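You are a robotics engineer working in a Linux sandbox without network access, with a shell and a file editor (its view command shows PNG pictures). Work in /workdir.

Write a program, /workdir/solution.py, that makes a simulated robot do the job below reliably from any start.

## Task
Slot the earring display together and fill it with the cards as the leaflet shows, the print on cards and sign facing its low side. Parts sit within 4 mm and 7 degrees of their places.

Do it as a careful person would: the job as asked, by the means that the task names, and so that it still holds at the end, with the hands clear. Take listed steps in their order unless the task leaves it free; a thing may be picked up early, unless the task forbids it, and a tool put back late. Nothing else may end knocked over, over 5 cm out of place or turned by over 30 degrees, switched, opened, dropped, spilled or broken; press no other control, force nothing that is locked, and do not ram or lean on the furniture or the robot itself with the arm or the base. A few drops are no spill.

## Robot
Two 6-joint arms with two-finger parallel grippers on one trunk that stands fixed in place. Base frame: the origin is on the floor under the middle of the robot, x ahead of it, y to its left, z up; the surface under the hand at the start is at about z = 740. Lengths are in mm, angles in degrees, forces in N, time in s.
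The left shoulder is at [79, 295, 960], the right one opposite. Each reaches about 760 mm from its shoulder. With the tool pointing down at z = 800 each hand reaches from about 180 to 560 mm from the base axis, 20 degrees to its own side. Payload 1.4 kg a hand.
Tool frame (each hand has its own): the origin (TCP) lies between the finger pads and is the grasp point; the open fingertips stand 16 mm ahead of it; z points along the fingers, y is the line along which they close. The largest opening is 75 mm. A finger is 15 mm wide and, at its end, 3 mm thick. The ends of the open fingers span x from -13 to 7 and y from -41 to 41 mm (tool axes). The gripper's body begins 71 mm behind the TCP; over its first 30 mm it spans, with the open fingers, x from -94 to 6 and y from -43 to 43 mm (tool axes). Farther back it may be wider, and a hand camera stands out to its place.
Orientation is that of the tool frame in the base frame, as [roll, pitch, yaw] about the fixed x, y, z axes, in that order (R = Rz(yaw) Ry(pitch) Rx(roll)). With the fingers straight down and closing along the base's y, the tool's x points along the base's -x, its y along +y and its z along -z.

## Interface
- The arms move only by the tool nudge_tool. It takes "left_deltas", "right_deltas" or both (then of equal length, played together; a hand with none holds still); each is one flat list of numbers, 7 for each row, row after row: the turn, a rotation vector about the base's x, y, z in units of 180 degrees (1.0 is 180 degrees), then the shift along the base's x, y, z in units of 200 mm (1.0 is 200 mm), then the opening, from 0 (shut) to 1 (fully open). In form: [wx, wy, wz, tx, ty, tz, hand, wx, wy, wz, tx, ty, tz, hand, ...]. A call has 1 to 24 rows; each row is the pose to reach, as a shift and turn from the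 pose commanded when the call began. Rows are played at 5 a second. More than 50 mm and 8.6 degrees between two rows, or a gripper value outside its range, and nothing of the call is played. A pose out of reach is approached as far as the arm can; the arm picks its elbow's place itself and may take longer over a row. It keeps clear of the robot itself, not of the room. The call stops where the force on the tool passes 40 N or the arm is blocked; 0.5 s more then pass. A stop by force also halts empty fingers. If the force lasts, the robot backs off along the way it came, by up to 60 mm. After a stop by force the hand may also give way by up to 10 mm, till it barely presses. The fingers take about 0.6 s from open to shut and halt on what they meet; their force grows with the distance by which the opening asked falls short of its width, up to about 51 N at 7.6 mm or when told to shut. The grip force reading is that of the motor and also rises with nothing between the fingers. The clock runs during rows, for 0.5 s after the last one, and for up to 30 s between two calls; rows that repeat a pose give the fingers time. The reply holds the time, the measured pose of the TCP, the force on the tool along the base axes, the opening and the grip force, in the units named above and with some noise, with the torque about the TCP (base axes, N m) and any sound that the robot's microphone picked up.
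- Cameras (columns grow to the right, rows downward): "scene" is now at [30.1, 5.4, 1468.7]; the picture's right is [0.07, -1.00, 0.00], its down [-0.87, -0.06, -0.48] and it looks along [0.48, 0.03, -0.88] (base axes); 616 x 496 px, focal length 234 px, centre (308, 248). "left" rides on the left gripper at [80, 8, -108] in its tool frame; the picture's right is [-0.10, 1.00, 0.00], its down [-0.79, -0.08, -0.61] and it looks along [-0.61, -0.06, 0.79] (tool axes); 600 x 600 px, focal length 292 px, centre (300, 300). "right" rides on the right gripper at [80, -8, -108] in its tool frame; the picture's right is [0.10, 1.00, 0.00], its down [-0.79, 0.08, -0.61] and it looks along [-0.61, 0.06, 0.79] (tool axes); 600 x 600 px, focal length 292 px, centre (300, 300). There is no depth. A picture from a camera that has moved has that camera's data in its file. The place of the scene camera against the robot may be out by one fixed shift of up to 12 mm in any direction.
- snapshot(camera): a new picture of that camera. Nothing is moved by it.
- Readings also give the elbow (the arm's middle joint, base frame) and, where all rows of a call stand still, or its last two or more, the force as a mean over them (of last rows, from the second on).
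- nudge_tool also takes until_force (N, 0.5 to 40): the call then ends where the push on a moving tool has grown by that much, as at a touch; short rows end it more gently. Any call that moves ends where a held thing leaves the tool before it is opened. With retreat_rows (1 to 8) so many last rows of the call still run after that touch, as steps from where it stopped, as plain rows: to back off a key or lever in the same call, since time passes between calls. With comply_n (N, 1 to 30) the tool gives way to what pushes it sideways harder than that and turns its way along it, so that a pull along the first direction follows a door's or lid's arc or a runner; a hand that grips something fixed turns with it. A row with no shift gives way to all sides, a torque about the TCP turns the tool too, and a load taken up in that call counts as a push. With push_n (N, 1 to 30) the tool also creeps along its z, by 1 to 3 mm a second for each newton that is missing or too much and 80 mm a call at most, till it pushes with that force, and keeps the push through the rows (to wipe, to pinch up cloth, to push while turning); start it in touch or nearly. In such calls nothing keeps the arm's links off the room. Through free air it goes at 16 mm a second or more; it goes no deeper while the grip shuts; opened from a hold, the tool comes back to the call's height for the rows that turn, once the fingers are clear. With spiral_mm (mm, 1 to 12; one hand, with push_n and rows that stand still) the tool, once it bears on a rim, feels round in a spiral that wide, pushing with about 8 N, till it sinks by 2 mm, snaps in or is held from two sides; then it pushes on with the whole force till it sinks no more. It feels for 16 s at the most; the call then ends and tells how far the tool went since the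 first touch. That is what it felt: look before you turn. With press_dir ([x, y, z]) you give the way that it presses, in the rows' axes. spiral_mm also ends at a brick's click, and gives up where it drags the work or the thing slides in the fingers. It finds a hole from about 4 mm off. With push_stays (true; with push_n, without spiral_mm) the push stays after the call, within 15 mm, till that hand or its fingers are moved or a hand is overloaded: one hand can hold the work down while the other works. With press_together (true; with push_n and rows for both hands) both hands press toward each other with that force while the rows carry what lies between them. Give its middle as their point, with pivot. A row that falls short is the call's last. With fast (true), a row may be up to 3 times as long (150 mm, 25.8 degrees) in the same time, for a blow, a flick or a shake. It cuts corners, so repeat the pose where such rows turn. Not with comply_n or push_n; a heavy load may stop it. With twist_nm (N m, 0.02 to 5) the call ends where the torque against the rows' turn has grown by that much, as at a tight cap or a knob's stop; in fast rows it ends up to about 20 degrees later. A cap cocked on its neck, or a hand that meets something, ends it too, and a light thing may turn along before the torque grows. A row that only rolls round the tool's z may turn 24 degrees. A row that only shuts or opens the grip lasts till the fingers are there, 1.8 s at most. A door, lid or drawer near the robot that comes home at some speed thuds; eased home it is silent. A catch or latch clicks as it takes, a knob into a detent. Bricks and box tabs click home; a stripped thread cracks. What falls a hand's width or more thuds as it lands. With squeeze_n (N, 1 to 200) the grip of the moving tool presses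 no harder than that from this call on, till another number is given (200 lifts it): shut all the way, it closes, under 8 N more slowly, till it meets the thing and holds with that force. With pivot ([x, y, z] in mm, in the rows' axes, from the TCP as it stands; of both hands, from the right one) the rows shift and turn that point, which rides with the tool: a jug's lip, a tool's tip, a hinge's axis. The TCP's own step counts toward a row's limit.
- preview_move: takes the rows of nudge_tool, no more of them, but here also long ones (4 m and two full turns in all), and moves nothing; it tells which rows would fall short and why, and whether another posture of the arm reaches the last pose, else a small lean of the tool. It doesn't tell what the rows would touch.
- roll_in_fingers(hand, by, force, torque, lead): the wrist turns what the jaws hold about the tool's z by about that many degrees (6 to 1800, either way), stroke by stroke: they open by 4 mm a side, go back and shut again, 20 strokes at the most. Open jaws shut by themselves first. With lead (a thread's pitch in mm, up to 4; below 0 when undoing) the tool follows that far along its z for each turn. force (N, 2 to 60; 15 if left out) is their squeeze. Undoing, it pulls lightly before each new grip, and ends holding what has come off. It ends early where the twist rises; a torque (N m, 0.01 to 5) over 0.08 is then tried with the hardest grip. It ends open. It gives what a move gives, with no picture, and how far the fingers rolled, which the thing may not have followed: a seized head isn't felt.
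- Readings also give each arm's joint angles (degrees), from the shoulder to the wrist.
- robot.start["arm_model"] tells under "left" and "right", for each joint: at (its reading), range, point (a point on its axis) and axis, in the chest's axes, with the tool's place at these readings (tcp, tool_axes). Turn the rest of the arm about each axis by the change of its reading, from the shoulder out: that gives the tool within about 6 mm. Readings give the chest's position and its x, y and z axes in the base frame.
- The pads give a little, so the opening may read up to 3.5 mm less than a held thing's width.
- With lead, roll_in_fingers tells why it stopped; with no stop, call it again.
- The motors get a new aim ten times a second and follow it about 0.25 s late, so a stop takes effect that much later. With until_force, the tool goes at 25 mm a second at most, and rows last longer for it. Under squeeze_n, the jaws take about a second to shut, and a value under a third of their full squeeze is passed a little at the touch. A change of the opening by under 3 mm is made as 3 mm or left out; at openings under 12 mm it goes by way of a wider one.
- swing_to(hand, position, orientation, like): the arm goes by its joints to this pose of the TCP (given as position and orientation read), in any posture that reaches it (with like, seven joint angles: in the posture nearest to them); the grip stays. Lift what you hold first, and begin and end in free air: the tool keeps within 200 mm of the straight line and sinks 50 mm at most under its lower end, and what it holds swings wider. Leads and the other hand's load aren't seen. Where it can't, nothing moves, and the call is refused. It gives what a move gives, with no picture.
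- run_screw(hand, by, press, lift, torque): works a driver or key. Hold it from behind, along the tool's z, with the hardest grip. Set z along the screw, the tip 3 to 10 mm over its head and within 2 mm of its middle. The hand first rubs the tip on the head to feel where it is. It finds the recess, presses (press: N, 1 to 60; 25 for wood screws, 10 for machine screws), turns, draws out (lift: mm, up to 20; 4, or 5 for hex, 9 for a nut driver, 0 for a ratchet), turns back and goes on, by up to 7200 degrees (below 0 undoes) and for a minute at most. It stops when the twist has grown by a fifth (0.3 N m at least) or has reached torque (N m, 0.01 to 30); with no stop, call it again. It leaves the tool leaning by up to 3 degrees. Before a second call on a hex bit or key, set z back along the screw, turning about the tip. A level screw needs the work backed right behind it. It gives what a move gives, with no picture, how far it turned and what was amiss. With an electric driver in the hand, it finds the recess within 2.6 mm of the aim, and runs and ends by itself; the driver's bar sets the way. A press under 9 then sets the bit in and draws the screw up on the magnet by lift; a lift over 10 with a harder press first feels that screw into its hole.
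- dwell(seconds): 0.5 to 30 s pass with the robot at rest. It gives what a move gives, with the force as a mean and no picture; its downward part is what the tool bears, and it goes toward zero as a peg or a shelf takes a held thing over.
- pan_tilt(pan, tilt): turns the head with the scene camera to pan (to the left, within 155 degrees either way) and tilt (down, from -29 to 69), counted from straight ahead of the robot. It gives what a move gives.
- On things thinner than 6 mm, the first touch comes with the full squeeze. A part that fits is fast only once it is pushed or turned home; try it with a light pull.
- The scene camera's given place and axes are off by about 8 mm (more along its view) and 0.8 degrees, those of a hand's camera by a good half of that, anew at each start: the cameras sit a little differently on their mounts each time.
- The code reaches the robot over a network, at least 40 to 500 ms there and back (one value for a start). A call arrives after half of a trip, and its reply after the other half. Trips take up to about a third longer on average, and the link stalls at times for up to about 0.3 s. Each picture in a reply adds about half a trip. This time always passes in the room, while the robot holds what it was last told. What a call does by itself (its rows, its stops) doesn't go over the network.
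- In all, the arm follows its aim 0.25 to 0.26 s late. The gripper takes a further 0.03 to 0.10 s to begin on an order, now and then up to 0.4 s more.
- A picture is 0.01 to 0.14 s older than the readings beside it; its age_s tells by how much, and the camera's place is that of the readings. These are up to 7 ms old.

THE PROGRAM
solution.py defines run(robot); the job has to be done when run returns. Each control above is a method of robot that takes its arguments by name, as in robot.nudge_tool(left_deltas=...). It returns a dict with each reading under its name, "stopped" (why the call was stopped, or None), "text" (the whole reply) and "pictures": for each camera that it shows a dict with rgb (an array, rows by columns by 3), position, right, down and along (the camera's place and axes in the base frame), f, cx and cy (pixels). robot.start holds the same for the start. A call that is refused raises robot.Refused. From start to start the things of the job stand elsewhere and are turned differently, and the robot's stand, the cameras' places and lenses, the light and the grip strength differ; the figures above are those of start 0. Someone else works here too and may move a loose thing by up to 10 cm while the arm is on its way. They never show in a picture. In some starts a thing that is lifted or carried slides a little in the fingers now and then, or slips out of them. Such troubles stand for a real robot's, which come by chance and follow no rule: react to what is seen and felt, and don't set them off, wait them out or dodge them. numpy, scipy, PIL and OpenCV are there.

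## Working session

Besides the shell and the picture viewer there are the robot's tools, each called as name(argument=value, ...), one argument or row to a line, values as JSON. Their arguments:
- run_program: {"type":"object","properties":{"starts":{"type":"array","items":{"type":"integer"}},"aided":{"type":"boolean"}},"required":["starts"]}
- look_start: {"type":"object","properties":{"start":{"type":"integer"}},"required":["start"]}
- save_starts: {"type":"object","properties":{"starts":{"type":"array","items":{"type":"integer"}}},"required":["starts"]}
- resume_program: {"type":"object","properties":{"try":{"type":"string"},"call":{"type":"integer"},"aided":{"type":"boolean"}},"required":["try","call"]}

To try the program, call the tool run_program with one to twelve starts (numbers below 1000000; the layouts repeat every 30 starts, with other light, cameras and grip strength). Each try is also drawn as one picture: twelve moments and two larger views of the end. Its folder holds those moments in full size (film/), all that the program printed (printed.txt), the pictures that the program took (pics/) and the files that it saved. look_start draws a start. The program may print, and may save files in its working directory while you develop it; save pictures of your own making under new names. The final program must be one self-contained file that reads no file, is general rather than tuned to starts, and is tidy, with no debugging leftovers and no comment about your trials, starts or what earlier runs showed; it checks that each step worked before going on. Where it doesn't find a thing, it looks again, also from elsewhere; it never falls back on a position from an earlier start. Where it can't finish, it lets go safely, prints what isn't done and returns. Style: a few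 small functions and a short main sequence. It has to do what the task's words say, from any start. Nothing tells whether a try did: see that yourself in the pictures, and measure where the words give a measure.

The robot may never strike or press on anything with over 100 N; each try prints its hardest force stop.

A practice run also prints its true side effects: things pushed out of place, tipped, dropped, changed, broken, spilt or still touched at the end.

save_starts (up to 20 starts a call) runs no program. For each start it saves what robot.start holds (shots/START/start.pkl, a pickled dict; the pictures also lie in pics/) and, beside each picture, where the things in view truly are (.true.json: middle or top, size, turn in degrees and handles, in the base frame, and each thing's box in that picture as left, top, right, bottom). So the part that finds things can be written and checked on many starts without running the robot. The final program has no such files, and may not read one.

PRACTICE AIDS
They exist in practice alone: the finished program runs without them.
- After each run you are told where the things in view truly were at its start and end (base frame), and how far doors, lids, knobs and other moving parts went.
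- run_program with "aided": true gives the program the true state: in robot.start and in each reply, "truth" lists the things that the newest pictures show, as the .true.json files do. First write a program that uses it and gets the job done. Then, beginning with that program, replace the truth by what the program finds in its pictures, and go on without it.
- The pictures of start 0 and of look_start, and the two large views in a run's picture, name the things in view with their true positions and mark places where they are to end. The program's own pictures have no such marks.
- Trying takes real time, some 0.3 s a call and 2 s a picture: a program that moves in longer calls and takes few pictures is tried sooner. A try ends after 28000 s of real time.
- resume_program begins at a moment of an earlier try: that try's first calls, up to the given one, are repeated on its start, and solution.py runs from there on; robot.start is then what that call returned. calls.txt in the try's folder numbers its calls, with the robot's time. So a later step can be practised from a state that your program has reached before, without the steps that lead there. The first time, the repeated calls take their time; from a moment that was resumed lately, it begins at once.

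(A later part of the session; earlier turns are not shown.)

run_program(
  starts=[150,151,152,153,154,155,156,157,158,159,160,161],
)

```text
start 150: the program ran to its end; ended at 1991 s after 1146 calls; force stops 0; side effects: none; picture: runs/049_start150/film.png
truly, at the start (base frame, mm): display base middle [545.0, -68.0, 751.0], turned 180.0 degrees; stepped side middle [492.0, -315.0, 834.0], turned -119.0 degrees; stepped side middle [467.0, -361.0, 834.0], turned -119.0 degrees; slotted rail middle [368.0, 364.0, 749.0], turned 31.0 degrees; slotted rail middle [291.0, -85.0, 749.0], turned -82.0 degrees; slotted rail middle [366.0, -6.0, 749.0], turned -96.0 degrees; green earring card middle [510.0, 166.0, 775.0], turned -104.0 degrees; green earring card middle [471.0, 244.0, 775.0], turned -104.0 degrees; green earring card middle [550.0, 87.0, 775.0], turned -104.0 degrees; yellow earring card middle [438.0, 116.0, 775.0], turned -104.0 degrees; yellow earring card middle [583.0, 215.0, 775.0], turned -104.0 degrees; yellow earring card middle [527.0, 230.0, 775.0], turned -104.0 degrees; red earring card middle [567.0, 151.0, 775.0], turned -104.0 degrees; red earring card middle [494.0, 102.0, 775.0], turned -104.0 degrees; red earring card middle [454.0, 180.0, 775.0], turned -104.0 degrees; blue sign middle [517.0, -270.0, 768.0], turned 151.0 degrees
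truly, at the end (base frame, mm): display base middle [380.0, -71.0, 751.0], turned -118.0 degrees; stepped side middle [425.0, 17.0, 836.0], turned -118.0 degrees; stepped side middle [333.0, -160.0, 836.0], turned -118.0 degrees; slotted rail middle [333.0, -47.0, 781.0], turned -118.0 degrees; slotted rail middle [411.0, -88.0, 841.0], turned -117.0 degrees; slotted rail middle [372.0, -67.0, 811.0], turned -118.0 degrees; green earring card middle [303.0, -100.0, 809.0], turned -117.0 degrees; green earring card middle [330.0, -44.0, 809.0], turned -118.0 degrees; green earring card middle [359.0, 11.0, 809.0], turned -118.0 degrees; yellow earring card middle [340.0, -120.0, 839.0], turned -118.0 degrees; yellow earring card middle [399.0, -11.0, 839.0], turned -118.0 degrees; yellow earring card middle [369.0, -65.0, 839.0], turned -118.0 degrees; red earring card middle [436.0, -30.0, 869.0], turned -117.0 degrees; red earring card middle [379.0, -141.0, 869.0], turned -117.0 degrees; red earring card middle [407.0, -86.0, 869.0], turned -117.0 degrees; blue sign middle [435.0, -99.0, 932.0], turned -118.0 degrees

start 151: the program ran to its end; ended at 1734 s after 1077 calls; force stops 0; side effects: none; picture: runs/049_start151/film.png
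truly, at the start (base frame, mm): display base middle [543.0, -88.0, 751.0], turned -94.0 degrees; stepped side middle [436.0, -307.0, 834.0], turned -88.0 degrees; stepped side middle [438.0, -359.0, 834.0], turned -88.0 degrees; slotted rail middle [316.0, 239.0, 749.0], turned -105.0 degrees; slotted rail middle [282.0, -67.0, 749.0], turned -100.0 degrees; slotted rail middle [380.0, -58.0, 749.0], turned 112.0 degrees; green earring card middle [469.0, 202.0, 775.0], turned -92.0 degrees; green earring card middle [413.0, 269.0, 775.0], turned -92.0 degrees; green earring card middle [525.0, 134.0, 775.0], turned -92.0 degrees; yellow earring card middle [409.0, 138.0, 775.0], turned -92.0 degrees; yellow earring card middle [529.0, 266.0, 775.0], turned -92.0 degrees; yellow earring card middle [471.0, 268.0, 775.0], turned -92.0 degrees; red earring card middle [527.0, 200.0, 775.0], turned -92.0 degrees; red earring card middle [467.0, 136.0, 775.0], turned -92.0 degrees; red earring card middle [411.0, 204.0, 775.0], turned -92.0 degrees; blue sign middle [434.0, -256.0, 768.0], turned -178.0 degrees
truly, at the end (base frame, mm): display base middle [393.0, -96.0, 751.0], turned -101.0 degrees; stepped side middle [413.0, 1.0, 836.0], turned -101.0 degrees; stepped side middle [374.0, -194.0, 836.0], turned -101.0 degrees; slotted rail middle [342.0, -86.0, 781.0], turned -101.0 degrees; slotted rail middle [429.0, -103.0, 841.0], turned -101.0 degrees; slotted rail middle [386.0, -95.0, 811.0], turned -101.0 degrees; green earring card middle [351.0, -24.0, 809.0], turned -101.0 degrees; green earring card middle [326.0, -145.0, 809.0], turned -101.0 degrees; green earring card middle [339.0, -85.0, 809.0], turned -101.0 degrees; yellow earring card middle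 [369.0, -154.0, 839.0], turned -101.0 degrees; yellow earring card middle [394.0, -33.0, 839.0], turned -101.0 degrees; yellow earring card middle [385.0, -94.0, 839.0], turned -101.0 degrees; red earring card middle [437.0, -41.0, 869.0], turned -101.0 degrees; red earring card middle [429.0, -103.0, 869.0], turned -101.0 degrees; red earring card middle [414.0, -163.0, 869.0], turned -101.0 degrees; blue sign middle [454.0, -108.0, 932.0], turned -102.0 degrees

start 152: the program ran to its end; ended at 2058 s after 1229 calls; force stops 0; side effects: none; picture: runs/049_start152/film.png
truly, at the start (base frame, mm): display base middle [553.0, 49.0, 751.0], turned -107.0 degrees; stepped side middle [584.0, -238.0, 834.0], turned -93.0 degrees; stepped side middle [581.0, -290.0, 834.0], turned -93.0 degrees; slotted rail middle [620.0, 407.0, 749.0], turned 82.0 degrees; slotted rail middle [352.0, 3.0, 749.0], turned -88.0 degrees; slotted rail middle [398.0, 160.0, 749.0], turned -90.0 degrees; green earring card middle [497.0, 326.0, 775.0], turned -90.0 degrees; green earring card middle [439.0, 391.0, 775.0], turned -90.0 degrees; green earring card middle [556.0, 260.0, 775.0], turned -90.0 degrees; yellow earring card middle [440.0, 259.0, 775.0], turned -90.0 degrees; yellow earring card middle [555.0, 392.0, 775.0], turned -90.0 degrees; yellow earring card middle [497.0, 392.0, 775.0], turned -90.0 degrees; red earring card middle [555.0, 326.0, 775.0], turned -90.0 degrees; red earring card middle [498.0, 260.0, 775.0], turned -90.0 degrees; red earring card middle [439.0, 325.0, 775.0], turned -90.0 degrees; blue sign middle [586.0, -186.0, 768.0], turned 177.0 degrees
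truly, at the end (base frame, mm): display base middle [384.0, 12.0, 751.0], turned -95.0 degrees; stepped side middle [393.0, 110.0, 836.0], turned -95.0 degrees; stepped side middle [377.0, -89.0, 836.0], turned -95.0 degrees; slotted rail middle [333.0, 16.0, 782.0], turned -94.0 degrees; slotted rail middle [421.0, 8.0, 841.0], turned -95.0 degrees; slotted rail middle [377.0, 11.0, 811.0], turned 86.0 degrees; green earring card middle [329.0, 16.0, 810.0], turned -94.0 degrees; green earring card middle [328.0, -45.0, 810.0], turned -94.0 degrees; green earring card middle [334.0, 79.0, 810.0], turned -94.0 degrees; yellow earring card middle [372.0, -50.0, 839.0], turned -94.0 degrees; yellow earring card middle [373.0, 11.0, 839.0], turned -94.0 degrees; yellow earring card middle [378.0, 74.0, 839.0], turned -94.0 degrees; red earring card middle [427.0, 70.0, 870.0], turned -95.0 degrees; red earring card middle [413.0, -54.0, 869.0], turned -95.0 degrees; red earring card middle [420.0, 8.0, 869.0], turned -95.0 degrees; blue sign middle [447.0, 7.0, 932.0], turned -95.0 degrees

start 153: the program ran to its end; ended at 1936 s after 1203 calls; force stops 0; side effects: none; picture: runs/049_start153/film.png
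truly, at the start (base frame, mm): display base middle [488.0, 23.0, 751.0], turned 149.0 degrees; stepped side middle [354.0, -226.0, 834.0], turned -99.0 degrees; stepped side middle [346.0, -277.0, 834.0], turned -99.0 degrees; slotted rail middle [249.0, 292.0, 749.0], turned -84.0 degrees; slotted rail middle [250.0, 38.0, 749.0], turned -79.0 degrees; slotted rail middle [317.0, 236.0, 749.0], turned -89.0 degrees; green earring card middle [444.0, 298.0, 775.0], turned -78.0 degrees; green earring card middle [374.0, 351.0, 775.0], turned -78.0 degrees; green earring card middle [515.0, 246.0, 775.0], turned -78.0 degrees; yellow earring card middle [401.0, 222.0, 775.0], turned -78.0 degrees; yellow earring card middle [488.0, 375.0, 775.0], turned -78.0 degrees; yellow earring card middle [431.0, 363.0, 775.0], turned -78.0 degrees; red earring card middle [501.0, 310.0, 775.0], turned -78.0 degrees; red earring card middle [458.0, 234.0, 775.0], turned -78.0 degrees; red earring card middle [388.0, 287.0, 775.0], turned -78.0 degrees; blue sign middle [362.0, -175.0, 768.0], turned 171.0 degrees
truly, at the end (base frame, mm): display base middle [390.0, -10.0, 751.0], turned 92.0 degrees; stepped side middle [386.0, 92.0, 836.0], turned -88.0 degrees; stepped side middle [393.0, -108.0, 836.0], turned -88.0 degrees; slotted rail middle [381.0, -9.0, 811.0], turned 92.0 degrees; slotted rail middle [425.0, -6.0, 841.0], turned -88.0 degrees; slotted rail middle [337.0, -11.0, 781.0], turned 92.0 degrees; green earring card middle [333.0, -11.0, 809.0], turned -88.0 degrees; green earring card middle [333.0, 51.0, 809.0], turned -88.0 degrees; green earring card middle [337.0, -73.0, 809.0], turned -88.0 degrees; yellow earring card middle [380.0, -71.0,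 839.0], turned -88.0 degrees; yellow earring card middle [377.0, 53.0, 839.0], turned -88.0 degrees; yellow earring card middle [381.0, -8.0, 839.0], turned -88.0 degrees; red earring card middle [421.0, -6.0, 869.0], turned -88.0 degrees; red earring card middle [419.0, 56.0, 869.0], turned -88.0 degrees; red earring card middle [423.0, -68.0, 869.0], turned -88.0 degrees; blue sign middle [451.0, -4.0, 932.0], turned -88.0 degrees

start 154: the program ran to its end; ended at 2182 s after 1121 calls; force stops 0; side effects: none; picture: runs/049_start154/film.png
truly, at the start (base frame, mm): display base middle [462.0, -201.0, 751.0], turned 2.0 degrees; stepped side middle [451.0, -406.0, 834.0], turned -104.0 degrees; stepped side middle [439.0, -456.0, 834.0], turned -104.0 degrees; slotted rail middle [218.0, 110.0, 749.0], turned -87.0 degrees; slotted rail middle [244.0, -239.0, 749.0], turned 97.0 degrees; slotted rail middle [341.0, 43.0, 749.0], turned -95.0 degrees; green earring card middle [506.0, 114.0, 775.0], turned -117.0 degrees; green earring card middle [485.0, 199.0, 775.0], turned -117.0 degrees; green earring card middle [528.0, 29.0, 775.0], turned -117.0 degrees; yellow earring card middle [425.0, 82.0, 775.0], turned -117.0 degrees; yellow earring card middle [588.0, 146.0, 775.0], turned -117.0 degrees; yellow earring card middle [537.0, 173.0, 775.0], turned -117.0 degrees; red earring card middle [558.0, 87.0, 775.0], turned -117.0 degrees; red earring card middle [476.0, 55.0, 775.0], turned -117.0 degrees; red earring card middle [455.0, 141.0, 775.0], turned -117.0 degrees; blue sign middle [464.0, -355.0, 768.0], turned 166.0 degrees
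truly, at the end (base frame, mm): display base middle [385.0, -142.0, 751.0], turned 86.0 degrees; stepped side middle [392.0, -45.0, 836.0], turned -94.0 degrees; stepped side middle [377.0, -242.0, 836.0], turned -94.0 degrees; slotted rail middle [333.0, -138.0, 781.0], turned -94.0 degrees; slotted rail middle [377.0, -142.0, 811.0], turned -94.0 degrees; slotted rail middle [420.0, -146.0, 841.0], turned -94.0 degrees; green earring card middle [328.0, -200.0, 809.0], turned -94.0 degrees; green earring card middle [336.0, -76.0, 809.0], turned -94.0 degrees; green earring card middle [331.0, -138.0, 809.0], turned -94.0 degrees; yellow earring card middle [368.0, -204.0, 839.0], turned -94.0 degrees; yellow earring card middle [372.0, -142.0, 839.0], turned -94.0 degrees; yellow earring card middle [377.0, -80.0, 839.0], turned -94.0 degrees; red earring card middle [421.0, -84.0, 869.0], turned -94.0 degrees; red earring card middle [416.0, -146.0, 869.0], turned -94.0 degrees; red earring card middle [413.0, -208.0, 869.0], turned -94.0 degrees; blue sign middle [446.0, -148.0, 932.0], turned -94.0 degrees

start 155: the program ran to its end; ended at 1935 s after 1075 calls; force stops 0; side effects: none; picture: runs/049_start155/film.png
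truly, at the start (base frame, mm): display base middle [461.0, -118.0, 751.0], turned 100.0 degrees; stepped side middle [390.0, -341.0, 834.0], turned -90.0 degrees; stepped side middle [390.0, -393.0, 834.0], turned -90.0 degrees; slotted rail middle [241.0, 178.0, 749.0], turned 86.0 degrees; slotted rail middle [301.0, -109.0, 749.0], turned -88.0 degrees; slotted rail middle [295.0, 272.0, 749.0], turned 94.0 degrees; green earring card middle [441.0, 136.0, 775.0], turned -88.0 degrees; green earring card middle [381.0, 200.0, 775.0], turned -88.0 degrees; green earring card middle [501.0, 72.0, 775.0], turned -88.0 degrees; yellow earring card middle [385.0, 68.0, 775.0], turned -88.0 degrees; yellow earring card middle [496.0, 204.0, 775.0], turned -88.0 degrees; yellow earring card middle [438.0, 202.0, 775.0], turned -88.0 degrees; red earring card middle [499.0, 138.0, 775.0], turned -88.0 degrees; red earring card middle [443.0, 70.0, 775.0], turned -88.0 degrees; red earring card middle [383.0, 134.0, 775.0], turned -88.0 degrees; blue sign middle [391.0, -289.0, 768.0], turned 180.0 degrees
truly, at the end (base frame, mm): display base middle [338.0, -119.0, 751.0], turned 83.0 degrees; stepped side middle [350.0, -20.0, 836.0], turned -97.0 degrees; stepped side middle [325.0, -218.0, 836.0], turned -97.0 degrees; slotted rail middle [373.0, -124.0, 841.0], turned 83.0 degrees; slotted rail middle [286.0, -112.0, 781.0], turned -97.0 degrees; slotted rail middle [330.0, -118.0, 811.0], turned -97.0 degrees; green earring card middle [290.0, -50.0, 809.0], turned -97.0 degrees; green earring card middle [274.0, -173.0, 809.0], turned -97.0 degrees; green earring card middle [282.0, -111.0, 809.0], turned -97.0 degrees; yellow earring card middle [334.0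, -55.0, 839.0], turned -97.0 degrees; yellow earring card middle [326.0, -117.0, 839.0], turned -97.0 degrees; yellow earring card middle [318.0, -178.0, 839.0], turned -97.0 degrees; red earring card middle [377.0, -62.0, 869.0], turned -97.0 degrees; red earring card middle [373.0, -124.0, 869.0], turned -97.0 degrees; red earring card middle [365.0, -185.0, 869.0], turned -97.0 degrees; blue sign middle [399.0, -128.0, 932.0], turned -97.0 degrees

start 156: the program ran to its end; ended at 2258 s after 1363 calls; force stops 0; side effects: none; picture: runs/049_start156/film.png
truly, at the start (base frame, mm): display base middle [565.0, -168.0, 751.0], turned -115.0 degrees; stepped side middle [477.0, -440.0, 834.0], turned -83.0 degrees; stepped side middle [484.0, -491.0, 834.0], turned -83.0 degrees; slotted rail middle [333.0, 77.0, 749.0], turned 91.0 degrees; slotted rail middle [338.0, -200.0, 749.0], turned -84.0 degrees; slotted rail middle [393.0, -21.0, 749.0], turned -89.0 degrees; green earring card middle [528.0, 145.0, 775.0], turned -101.0 degrees; green earring card middle [484.0, 221.0, 775.0], turned -101.0 degrees; green earring card middle [571.0, 69.0, 775.0], turned -101.0 degrees; yellow earring card middle [458.0, 92.0, 775.0], turned -101.0 degrees; yellow earring card middle [598.0, 198.0, 775.0], turned -101.0 degrees; yellow earring card middle [541.0, 210.0, 775.0], turned -101.0 degrees; red earring card middle [584.0, 133.0, 775.0], turned -101.0 degrees; red earring card middle [515.0, 80.0, 775.0], turned -101.0 degrees; red earring card middle [471.0, 156.0, 775.0], turned -101.0 degrees; blue sign middle [471.0, -388.0, 768.0], turned -173.0 degrees
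truly, at the end (base frame, mm): display base middle [411.0, -96.0, 751.0], turned -100.0 degrees; stepped side middle [427.0, 2.0, 836.0], turned -100.0 degrees; stepped side middle [394.0, -194.0, 836.0], turned -100.0 degrees; slotted rail middle [403.0, -95.0, 811.0], turned -100.0 degrees; slotted rail middle [446.0, -102.0, 841.0], turned 80.0 degrees; slotted rail middle [359.0, -87.0, 781.0], turned -100.0 degrees; green earring card middle [367.0, -25.0, 809.0], turned -100.0 degrees; green earring card middle [345.0, -148.0, 809.0], turned -100.0 degrees; green earring card middle [355.0, -87.0, 809.0], turned -100.0 degrees; yellow earring card middle [389.0, -155.0, 839.0], turned -100.0 degrees; yellow earring card middle [410.0, -32.0, 839.0], turned -100.0 degrees; yellow earring card middle [399.0, -94.0, 839.0], turned -100.0 degrees; red earring card middle [453.0, -40.0, 869.0], turned -100.0 degrees; red earring card middle [442.0, -101.0, 869.0], turned -100.0 degrees; red earring card middle [432.0, -162.0, 869.0], turned -100.0 degrees; blue sign middle [471.0, -106.0, 932.0], turned -100.0 degrees

start 157: the program ran to its end; ended at 1710 s after 1092 calls; force stops 0; side effects: none; picture: runs/049_start157/film.png
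truly, at the start (base frame, mm): display base middle [465.0, -55.0, 751.0], turned -67.0 degrees; stepped side middle [391.0, -315.0, 834.0], turned -85.0 degrees; stepped side middle [395.0, -367.0, 834.0], turned -85.0 degrees; slotted rail middle [348.0, 231.0, 749.0], turned 91.0 degrees; slotted rail middle [301.0, -72.0, 749.0], turned -80.0 degrees; slotted rail middle [690.0, 229.0, 749.0], turned 72.0 degrees; green earring card middle [501.0, 237.0, 775.0], turned -92.0 degrees; green earring card middle [446.0, 305.0, 775.0], turned -92.0 degrees; green earring card middle [557.0, 169.0, 775.0], turned -92.0 degrees; yellow earring card middle [441.0, 173.0, 775.0], turned -92.0 degrees; yellow earring card middle [562.0, 301.0, 775.0], turned -92.0 degrees; yellow earring card middle [504.0, 303.0, 775.0], turned -92.0 degrees; red earring card middle [559.0, 235.0, 775.0], turned -92.0 degrees; red earring card middle [499.0, 171.0, 775.0], turned -92.0 degrees; red earring card middle [443.0, 239.0, 775.0], turned -92.0 degrees; blue sign middle [386.0, -263.0, 768.0], turned -175.0 degrees
truly, at the end (base frame, mm): display base middle [388.0, -33.0, 751.0], turned -86.0 degrees; stepped side middle [382.0, 67.0, 836.0], turned -86.0 degrees; stepped side middle [394.0, -131.0, 836.0], turned -86.0 degrees; slotted rail middle [380.0, -33.0, 811.0], turned -87.0 degrees; slotted rail middle [424.0, -30.0, 841.0], turned -87.0 degrees; slotted rail middle [336.0, -36.0, 781.0], turned 94.0 degrees; green earring card middle [332.0, 26.0, 809.0], turned -86.0 degrees; green earring card middle [336.0, -35.0, 809.0], turned -86.0 degrees; green earring card middle [336.0, -98.0, 809.0], turned -86.0 degrees; yellow earring card middle [382.0, -94.0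, 839.0], turned -87.0 degrees; yellow earring card middle [380.0, -32.0, 839.0], turned -87.0 degrees; yellow earring card middle [374.0, 29.0, 839.0], turned -87.0 degrees; red earring card middle [420.0, -30.0, 869.0], turned -87.0 degrees; red earring card middle [424.0, -92.0, 869.0], turned -87.0 degrees; red earring card middle [416.0, 31.0, 869.0], turned -87.0 degrees; blue sign middle [450.0, -29.0, 932.0], turned -86.0 degrees

start 158: the program ran to its end; ended at 1552 s after 969 calls; force stops 0; side effects: none; picture: runs/049_start158/film.png
truly, at the start (base frame, mm): display base middle [504.0, -42.0, 751.0], turned 95.0 degrees; stepped side middle [480.0, -314.0, 834.0], turned -89.0 degrees; stepped side middle [481.0, -366.0, 834.0], turned -89.0 degrees; slotted rail middle [243.0, 145.0, 749.0], turned -104.0 degrees; slotted rail middle [223.0, -166.0, 749.0], turned -92.0 degrees; slotted rail middle [325.0, -112.0, 749.0], turned -70.0 degrees; green earring card middle [411.0, 213.0, 775.0], turned -104.0 degrees; green earring card middle [370.0, 291.0, 775.0], turned -104.0 degrees; green earring card middle [451.0, 135.0, 775.0], turned -104.0 degrees; yellow earring card middle [339.0, 163.0, 775.0], turned -104.0 degrees; yellow earring card middle [483.0, 263.0, 775.0], turned -104.0 degrees; yellow earring card middle [427.0, 277.0, 775.0], turned -104.0 degrees; red earring card middle [467.0, 199.0, 775.0], turned -104.0 degrees; red earring card middle [395.0, 149.0, 775.0], turned -104.0 degrees; red earring card middle [354.0, 227.0, 775.0], turned -104.0 degrees; blue sign middle [479.0, -262.0, 768.0], turned -179.0 degrees
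truly, at the end (base frame, mm): display base middle [378.0, -56.0, 751.0], turned 85.0 degrees; stepped side middle [386.0, 41.0, 836.0], turned -95.0 degrees; stepped side middle [369.0, -156.0, 836.0], turned -95.0 degrees; slotted rail middle [413.0, -61.0, 841.0], turned -95.0 degrees; slotted rail middle [326.0, -52.0, 781.0], turned -95.0 degrees; slotted rail middle [369.0, -57.0, 811.0], turned -95.0 degrees; green earring card middle [316.0, -113.0, 809.0], turned -95.0 degrees; green earring card middle [327.0, 11.0, 809.0], turned -95.0 degrees; green earring card middle [326.0, -52.0, 809.0], turned -95.0 degrees; yellow earring card middle [360.0, -119.0, 839.0], turned -95.0 degrees; yellow earring card middle [371.0, 6.0, 839.0], turned -95.0 degrees; yellow earring card middle [365.0, -56.0, 839.0], turned -95.0 degrees; red earring card middle [415.0, 1.0, 869.0], turned -95.0 degrees; red earring card middle [409.0, -61.0, 869.0], turned -95.0 degrees; red earring card middle [405.0, -123.0, 869.0], turned -95.0 degrees; blue sign middle [439.0, -63.0, 932.0], turned -95.0 degrees

start 159: the program ran to its end; ended at 1775 s after 1047 calls; force stops 0; side effects: none; picture: runs/049_start159/film.png
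truly, at the start (base frame, mm): display base middle [484.0, -21.0, 751.0], turned 9.0 degrees; stepped side middle [447.0, -218.0, 834.0], turned -94.0 degrees; stepped side middle [443.0, -269.0, 834.0], turned -94.0 degrees; slotted rail middle [244.0, 274.0, 749.0], turned -96.0 degrees; slotted rail middle [282.0, -131.0, 749.0], turned 99.0 degrees; slotted rail middle [323.0, 190.0, 749.0], turned -91.0 degrees; green earring card middle [431.0, 267.0, 775.0], turned -86.0 degrees; green earring card middle [369.0, 328.0, 775.0], turned -86.0 degrees; green earring card middle [494.0, 205.0, 775.0], turned -86.0 degrees; yellow earring card middle [378.0, 197.0, 775.0], turned -86.0 degrees; yellow earring card middle [484.0, 337.0, 775.0], turned -86.0 degrees; yellow earring card middle [426.0, 332.0, 775.0], turned -86.0 degrees; red earring card middle [489.0, 271.0, 775.0], turned -86.0 degrees; red earring card middle [436.0, 201.0, 775.0], turned -86.0 degrees; red earring card middle [373.0, 262.0, 775.0], turned -86.0 degrees; blue sign middle [451.0, -166.0, 768.0], turned 176.0 degrees
truly, at the end (base frame, mm): display base middle [367.0, 2.0, 751.0], turned 76.0 degrees; stepped side middle [391.0, 100.0, 836.0], turned -104.0 degrees; stepped side middle [344.0, -93.0, 836.0], turned -104.0 degrees; slotted rail middle [317.0, 15.0, 781.0], turned -104.0 degrees; slotted rail middle [402.0, -5.0, 841.0], turned 76.0 degrees; slotted rail middle [359.0, 5.0, 811.0], turned -104.0 degrees; green earring card middle [299.0, -44.0, 809.0], turned -104.0 degrees; green earring card middle [314.0, 16.0, 809.0], turned -104.0 degrees; green earring card middle [329.0, 76.0, 809.0], turned -104.0 degrees; yellow earring card middle [355.0, 6.0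, 839.0], turned -104.0 degrees; yellow earring card middle [372.0, 66.0, 839.0], turned -104.0 degrees; yellow earring card middle [344.0, -55.0, 839.0], turned -104.0 degrees; red earring card middle [413.0, 57.0, 869.0], turned -104.0 degrees; red earring card middle [399.0, -3.0, 869.0], turned -104.0 degrees; red earring card middle [384.0, -64.0, 869.0], turned -104.0 degrees; blue sign middle [427.0, -11.0, 932.0], turned -104.0 degrees

start 160: the program ran to its end; ended at 1915 s after 1078 calls; force stops 0; side effects: none; picture: runs/049_start160/film.png
truly, at the start (base frame, mm): display base middle [473.0, -74.0, 751.0], turned 163.0 degrees; stepped side middle [409.0, -331.0, 834.0], turned -95.0 degrees; stepped side middle [404.0, -383.0, 834.0], turned -95.0 degrees; slotted rail middle [246.0, 110.0, 749.0], turned -97.0 degrees; slotted rail middle [237.0, -177.0, 749.0], turned -94.0 degrees; slotted rail middle [302.0, 99.0, 749.0], turned -94.0 degrees; green earring card middle [452.0, 186.0, 775.0], turned -99.0 degrees; green earring card middle [405.0, 260.0, 775.0], turned -99.0 degrees; green earring card middle [499.0, 112.0, 775.0], turned -99.0 degrees; yellow earring card middle [384.0, 130.0, 775.0], turned -99.0 degrees; yellow earring card middle [520.0, 242.0, 775.0], turned -99.0 degrees; yellow earring card middle [462.0, 251.0, 775.0], turned -99.0 degrees; red earring card middle [509.0, 177.0, 775.0], turned -99.0 degrees; red earring card middle [442.0, 121.0, 775.0], turned -99.0 degrees; red earring card middle [395.0, 195.0, 775.0], turned -99.0 degrees; blue sign middle [413.0, -279.0, 768.0], turned 175.0 degrees
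truly, at the end (base frame, mm): display base middle [393.0, -98.0, 751.0], turned 96.0 degrees; stepped side middle [382.0, 2.0, 836.0], turned -84.0 degrees; stepped side middle [404.0, -196.0, 836.0], turned -84.0 degrees; slotted rail middle [429.0, -93.0, 841.0], turned -83.0 degrees; slotted rail middle [385.0, -98.0, 811.0], turned -84.0 degrees; slotted rail middle [341.0, -104.0, 781.0], turned 96.0 degrees; green earring card middle [330.0, -43.0, 809.0], turned -84.0 degrees; green earring card middle [346.0, -165.0, 809.0], turned -84.0 degrees; green earring card middle [337.0, -104.0, 809.0], turned -84.0 degrees; yellow earring card middle [388.0, -160.0, 839.0], turned -84.0 degrees; yellow earring card middle [378.0, -36.0, 839.0], turned -84.0 degrees; yellow earring card middle [385.0, -98.0, 839.0], turned -84.0 degrees; red earring card middle [426.0, -93.0, 869.0], turned -83.0 degrees; red earring card middle [421.0, -31.0, 869.0], turned -83.0 degrees; red earring card middle [432.0, -155.0, 869.0], turned -83.0 degrees; blue sign middle [454.0, -88.0, 932.0], turned -84.0 degrees

start 161: the program ran to its end; ended at 1868 s after 1072 calls; force stops 0; side effects: none; picture: runs/049_start161/film.png
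truly, at the start (base frame, mm): display base middle [470.0, -16.0, 751.0], turned 7.0 degrees; stepped side middle [411.0, -255.0, 834.0], turned -107.0 degrees; stepped side middle [395.0, -305.0, 834.0], turned -107.0 degrees; slotted rail middle [223.0, 224.0, 749.0], turned -94.0 degrees; slotted rail middle [220.0, -34.0, 749.0], turned -94.0 degrees; slotted rail middle [275.0, 132.0, 749.0], turned 94.0 degrees; green earring card middle [474.0, 217.0, 775.0], turned -107.0 degrees; green earring card middle [438.0, 298.0, 775.0], turned -107.0 degrees; green earring card middle [510.0, 137.0, 775.0], turned -107.0 degrees; yellow earring card middle [399.0, 171.0, 775.0], turned -107.0 degrees; yellow earring card middle [548.0, 264.0, 775.0], turned -107.0 degrees; yellow earring card middle [493.0, 281.0, 775.0], turned -107.0 degrees; red earring card middle [529.0, 200.0, 775.0], turned -107.0 degrees; red earring card middle [454.0, 154.0, 775.0], turned -107.0 degrees; red earring card middle [418.0, 234.0, 775.0], turned -107.0 degrees; blue sign middle [426.0, -205.0, 768.0], turned 163.0 degrees
truly, at the end (base frame, mm): display base middle [306.0, -9.0, 751.0], turned -89.0 degrees; stepped side middle [304.0, 90.0, 836.0], turned -89.0 degrees; stepped side middle [309.0, -108.0, 836.0], turned -89.0 degrees; slotted rail middle [254.0, -10.0, 781.0], turned 91.0 degrees; slotted rail middle [298.0, -9.0, 811.0], turned -89.0 degrees; slotted rail middle [342.0, -8.0, 841.0], turned 91.0 degrees; green earring card middle [249.0, 52.0, 809.0], turned -89.0 degrees; green earring card middle [250.0, -9.0, 809.0], turned -89.0 degrees; green earring card middle [252.0, -73.0, 809.0], turned -89.0 degrees; yellow earring card middle [296.0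, -70.0, 839.0], turned -89.0 degrees; yellow earring card middle [293.0, 54.0, 839.0], turned -89.0 degrees; yellow earring card middle [294.0, -8.0, 839.0], turned -89.0 degrees; red earring card middle [337.0, 54.0, 869.0], turned -89.0 degrees; red earring card middle [342.0, -7.0, 869.0], turned -89.0 degrees; red earring card middle [341.0, -70.0, 869.0], turned -89.0 degrees; blue sign middle [368.0, -6.0, 932.0], turned -89.0 degrees
```

```bash
cd /workdir && cp solution.py final_049.py && cp -r src src_049 && cat meas.py; head -3 t043.txt; cat runs/049_*/printed.txt | head; ls runs/049_start150
```

```text
"""Lines: start | base x y | side x y z (2) | rails (3) | green (3) | yellow (3) | red (3) | sign ; worst distance from the nominal places on the base."""
import sys, numpy as np
for l in open(sys.argv[1]):
    if not l.strip(): continue
    v = np.array(l.replace('|', ' ').split(), float); s, base, P = int(v[0]), v[1:3], v[3:].reshape(-1, 3)
    u = P[0, :2] - P[1, :2]; u /= np.linalg.norm(u); u *= np.sign(u[1]); w = np.array([u[1], -u[0]])
    L = np.c_[(P[:, :2] - base) @ u, (P[:, :2] - base) @ w, P[:, 2]]
    N = dict(side=[(x, 0, 836) for x in (-100, 100)], rail=[(0, -52, 781), (0, -8, 811), (0, 36, 841)],
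             green=[(x, -54, 809) for x in (-62, 0, 62)], yellow=[(x, -10, 839) for x in (-62, 0, 62)], red=[(x, 34, 869) for x in (-62, 0, 62)], sign=[(0, 62, 932)])
    k, out = 0, []
    for name, n in N.items():
        D = np.linalg.norm(L[k:k + len(n), None] - np.array(n), axis=2); k += len(n)
        out.append(f'{name} {max(D.min(0).max(), D.min(1).max()):.1f}')
    print(s, *out)
132 395 3 | 406 102 836 384 -95 836 | 387 4 811 431 0 841 343 9 781 | 348 71 809 340 9 809 334 -53 809 | 377 -57 839 390 66 839 383 5 839 | 434 62 869 422 -61 869 431 0 869 | 457 -3 932
133 410 -23 | 413 76 836 408 -122 836 | 446 -24 841 358 -22 781 402 -23 811 | 356 -21 809 356 41 809 357 -83 809 | 398 -85 839 398 -22 839 400 39 839 | 448 38 869 440 -87 869 442 -24 869 | 472 -25 932
134 381 -61 | 396 36 836 365 -159 836 | 416 -67 841 373 -60 811 329 -53 781 | 328 -53 809 315 -113 809 335 9 809 | 359 -120 839 373 -59 839 380 2 839 | 422 -5 869 412 -66 869 404 -128 869 | 442 -70 932
calls.txt
film
film.png
pics
printed.txt
solution.py
```

View /workdir/runs/049_start156/film.png

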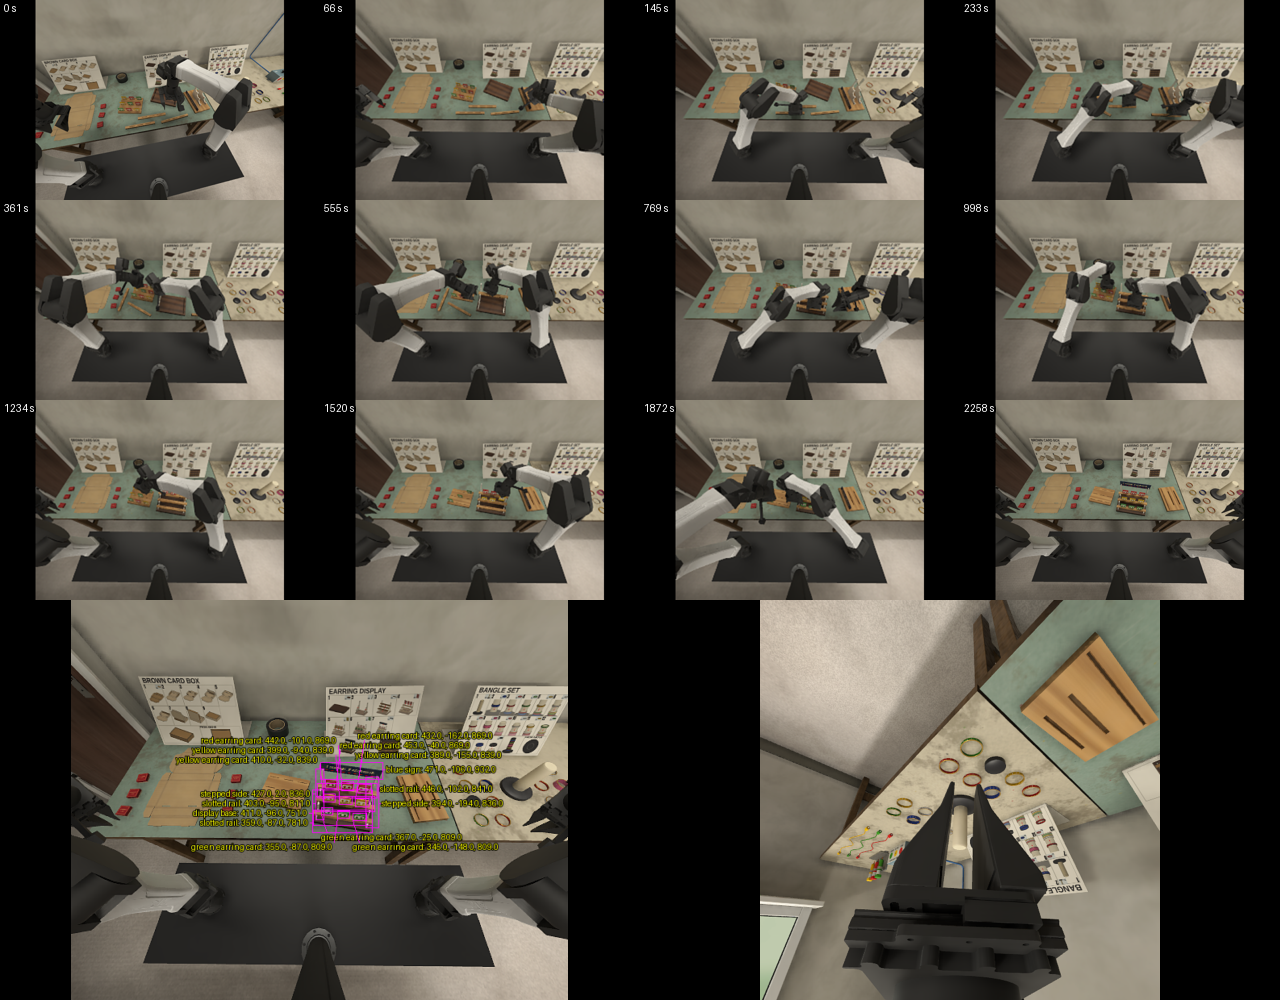

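```bash
cd /workdir && cat > t049.txt <<'E'
150 380 -71 | 425 17 836 333 -160 836 | 333 -47 781 411 -88 841 372 -67 811 | 303 -100 809 330 -44 809 359 11 809 | 340 -120 839 399 -11 839 369 -65 839 | 436 -30 869 379 -141 869 407 -86 869 | 435 -99 932
151 393 -96 | 413 1 836 374 -194 836 | 342 -86 781 429 -103 841 386 -95 811 | 351 -24 809 326 -145 809 339 -85 809 | 369 -154 839 394 -33 839 385 -94 839 | 437 -41 869 429 -103 869 414 -163 869 | 454 -108 932
152 384 12 | 393 110 836 377 -89 836 | 333 16 782 421 8 841 377 11 811 | 329 16 810 328 -45 810 334 79 810 | 372 -50 839 373 11 839 378 74 839 | 427 70 870 413 -54 869 420 8 869 | 447 7 932
153 390 -10 | 386 92 836 393 -108 836 | 381 -9 811 425 -6 841 337 -11 781 | 333 -11 809 333 51 809 337 -73 809 | 380 -71 839 377 53 839 381 -8 839 | 421 -6 869 419 56 869 423 -68 869 | 451 -4 932
154 385 -142 | 392 -45 836 377 -242 836 | 333 -138 781 377 -142 811 420 -146 841 | 328 -200 809 336 -76 809 331 -138 809 | 368 -204 839 372 -142 839 377 -80 839 | 421 -84 869 416 -146 869 413 -208 869 | 446 -148 932
155 338 -119 | 350 -20 836 325 -218 836 | 373 -124 841 286 -112 781 330 -118 811 | 290 -50 809 274 -173 809 282 -111 809 | 334 -55 839 326 -117 839 318 -178 839 | 377 -62 869 373 -124 869 365 -185 869 | 399 -128 932
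156 411 -96 | 427 2 836 394 -194 836 | 403 -95 811 446 -102 841 359 -87 781 | 367 -25 809 345 -148 809 355 -87 809 | 389 -155 839 410 -32 839 399 -94 839 | 453 -40 869 442 -101 869 432 -162 869 | 471 -106 932
157 388 -33 | 382 67 836 394 -131 836 | 380 -33 811 424 -30 841 336 -36 781 | 332 26 809 336 -35 809 336 -98 809 | 382 -94 839 380 -32 839 374 29 839 | 420 -30 869 424 -92 869 416 31 869 | 450 -29 932
158 378 -56 | 386 41 836 369 -156 836 | 413 -61 841 326 -52 781 369 -57 811 | 316 -113 809 327 11 809 326 -52 809 | 360 -119 839 371 6 839 365 -56 839 | 415 1 869 409 -61 869 405 -123 869 | 439 -63 932
159 367 2 | 391 100 836 344 -93 836 | 317 15 781 402 -5 841 359 5 811 | 299 -44 809 314 16 809 329 76 809 | 355 6 839 372 66 839 344 -55 839 | 413 57 869 399 -3 869 384 -64 869 | 427 -11 932
160 393 -98 | 382 2 836 404 -196 836 | 429 -93 841 385 -98 811 341 -104 781 | 330 -43 809 346 -165 809 337 -104 809 | 388 -160 839 378 -36 839 385 -98 839 | 426 -93 869 421 -31 869 432 -155 869 | 454 -88 932
161 306 -9 | 304 90 836 309 -108 836 | 254 -10 781 298 -9 811 342 -8 841 | 249 52 809 250 -9 809 252 -73 809 | 296 -70 839 293 54 839 294 -8 839 | 337 54 869 342 -7 869 341 -70 869 | 368 -6 932
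E
python3 meas.py t049.txt; for s in 150 151 152 153 154 155 156 157 158 159 160 161; do echo $s $(grep -c "left the tool" runs/049_start$s/calls.txt) $(grep -c -i "thud" runs/049_start$s/calls.txt) $(grep -c swing_to runs/049_start$s/calls.txt); done; head -5 runs/049_start156/calls.txt | cut -c1-200
```

```text
150 side 1.3 rail 1.0 green 3.0 yellow 2.9 red 3.2 sign 0.6
151 side 1.1 rail 1.0 green 2.2 yellow 2.2 red 2.7 sign 0.3
152 side 1.9 rail 1.9 green 3.0 yellow 3.1 red 4.4 sign 1.2
153 side 2.1 rail 2.9 green 3.2 yellow 2.6 red 4.2 sign 4.0
154 side 2.8 rail 1.6 green 1.6 yellow 3.1 red 3.2 sign 1.5
155 side 0.6 rail 0.9 green 2.8 yellow 2.6 red 2.5 sign 1.3
156 side 0.9 rail 0.8 green 2.7 yellow 2.2 red 2.6 sign 1.2
157 side 1.8 rail 0.8 green 2.3 yellow 2.6 red 2.2 sign 0.3
158 side 2.7 rail 2.1 green 2.9 yellow 3.4 red 3.5 sign 1.8
159 side 2.3 rail 1.5 green 1.7 yellow 2.8 red 3.3 sign 1.7
160 side 1.4 rail 1.0 green 2.6 yellow 2.3 red 1.9 sign 3.2
161 side 1.1 rail 0.3 green 2.4 yellow 2.4 red 2.3 sign 1.4
150 0 0 0
151 0 0 0
152 0 0 0
153 0 0 0
154 0 0 4
155 0 0 0
156 0 0 0
157 0 0 0
158 0 0 0
159 0 0 0
160 0 0 0
161 0 0 0
1 3.5 s nudge_tool
2 9.1 s nudge_tool
3 11.4 s nudge_tool
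4 12.7 s pan_tilt
5 12.9 s snapshot
```

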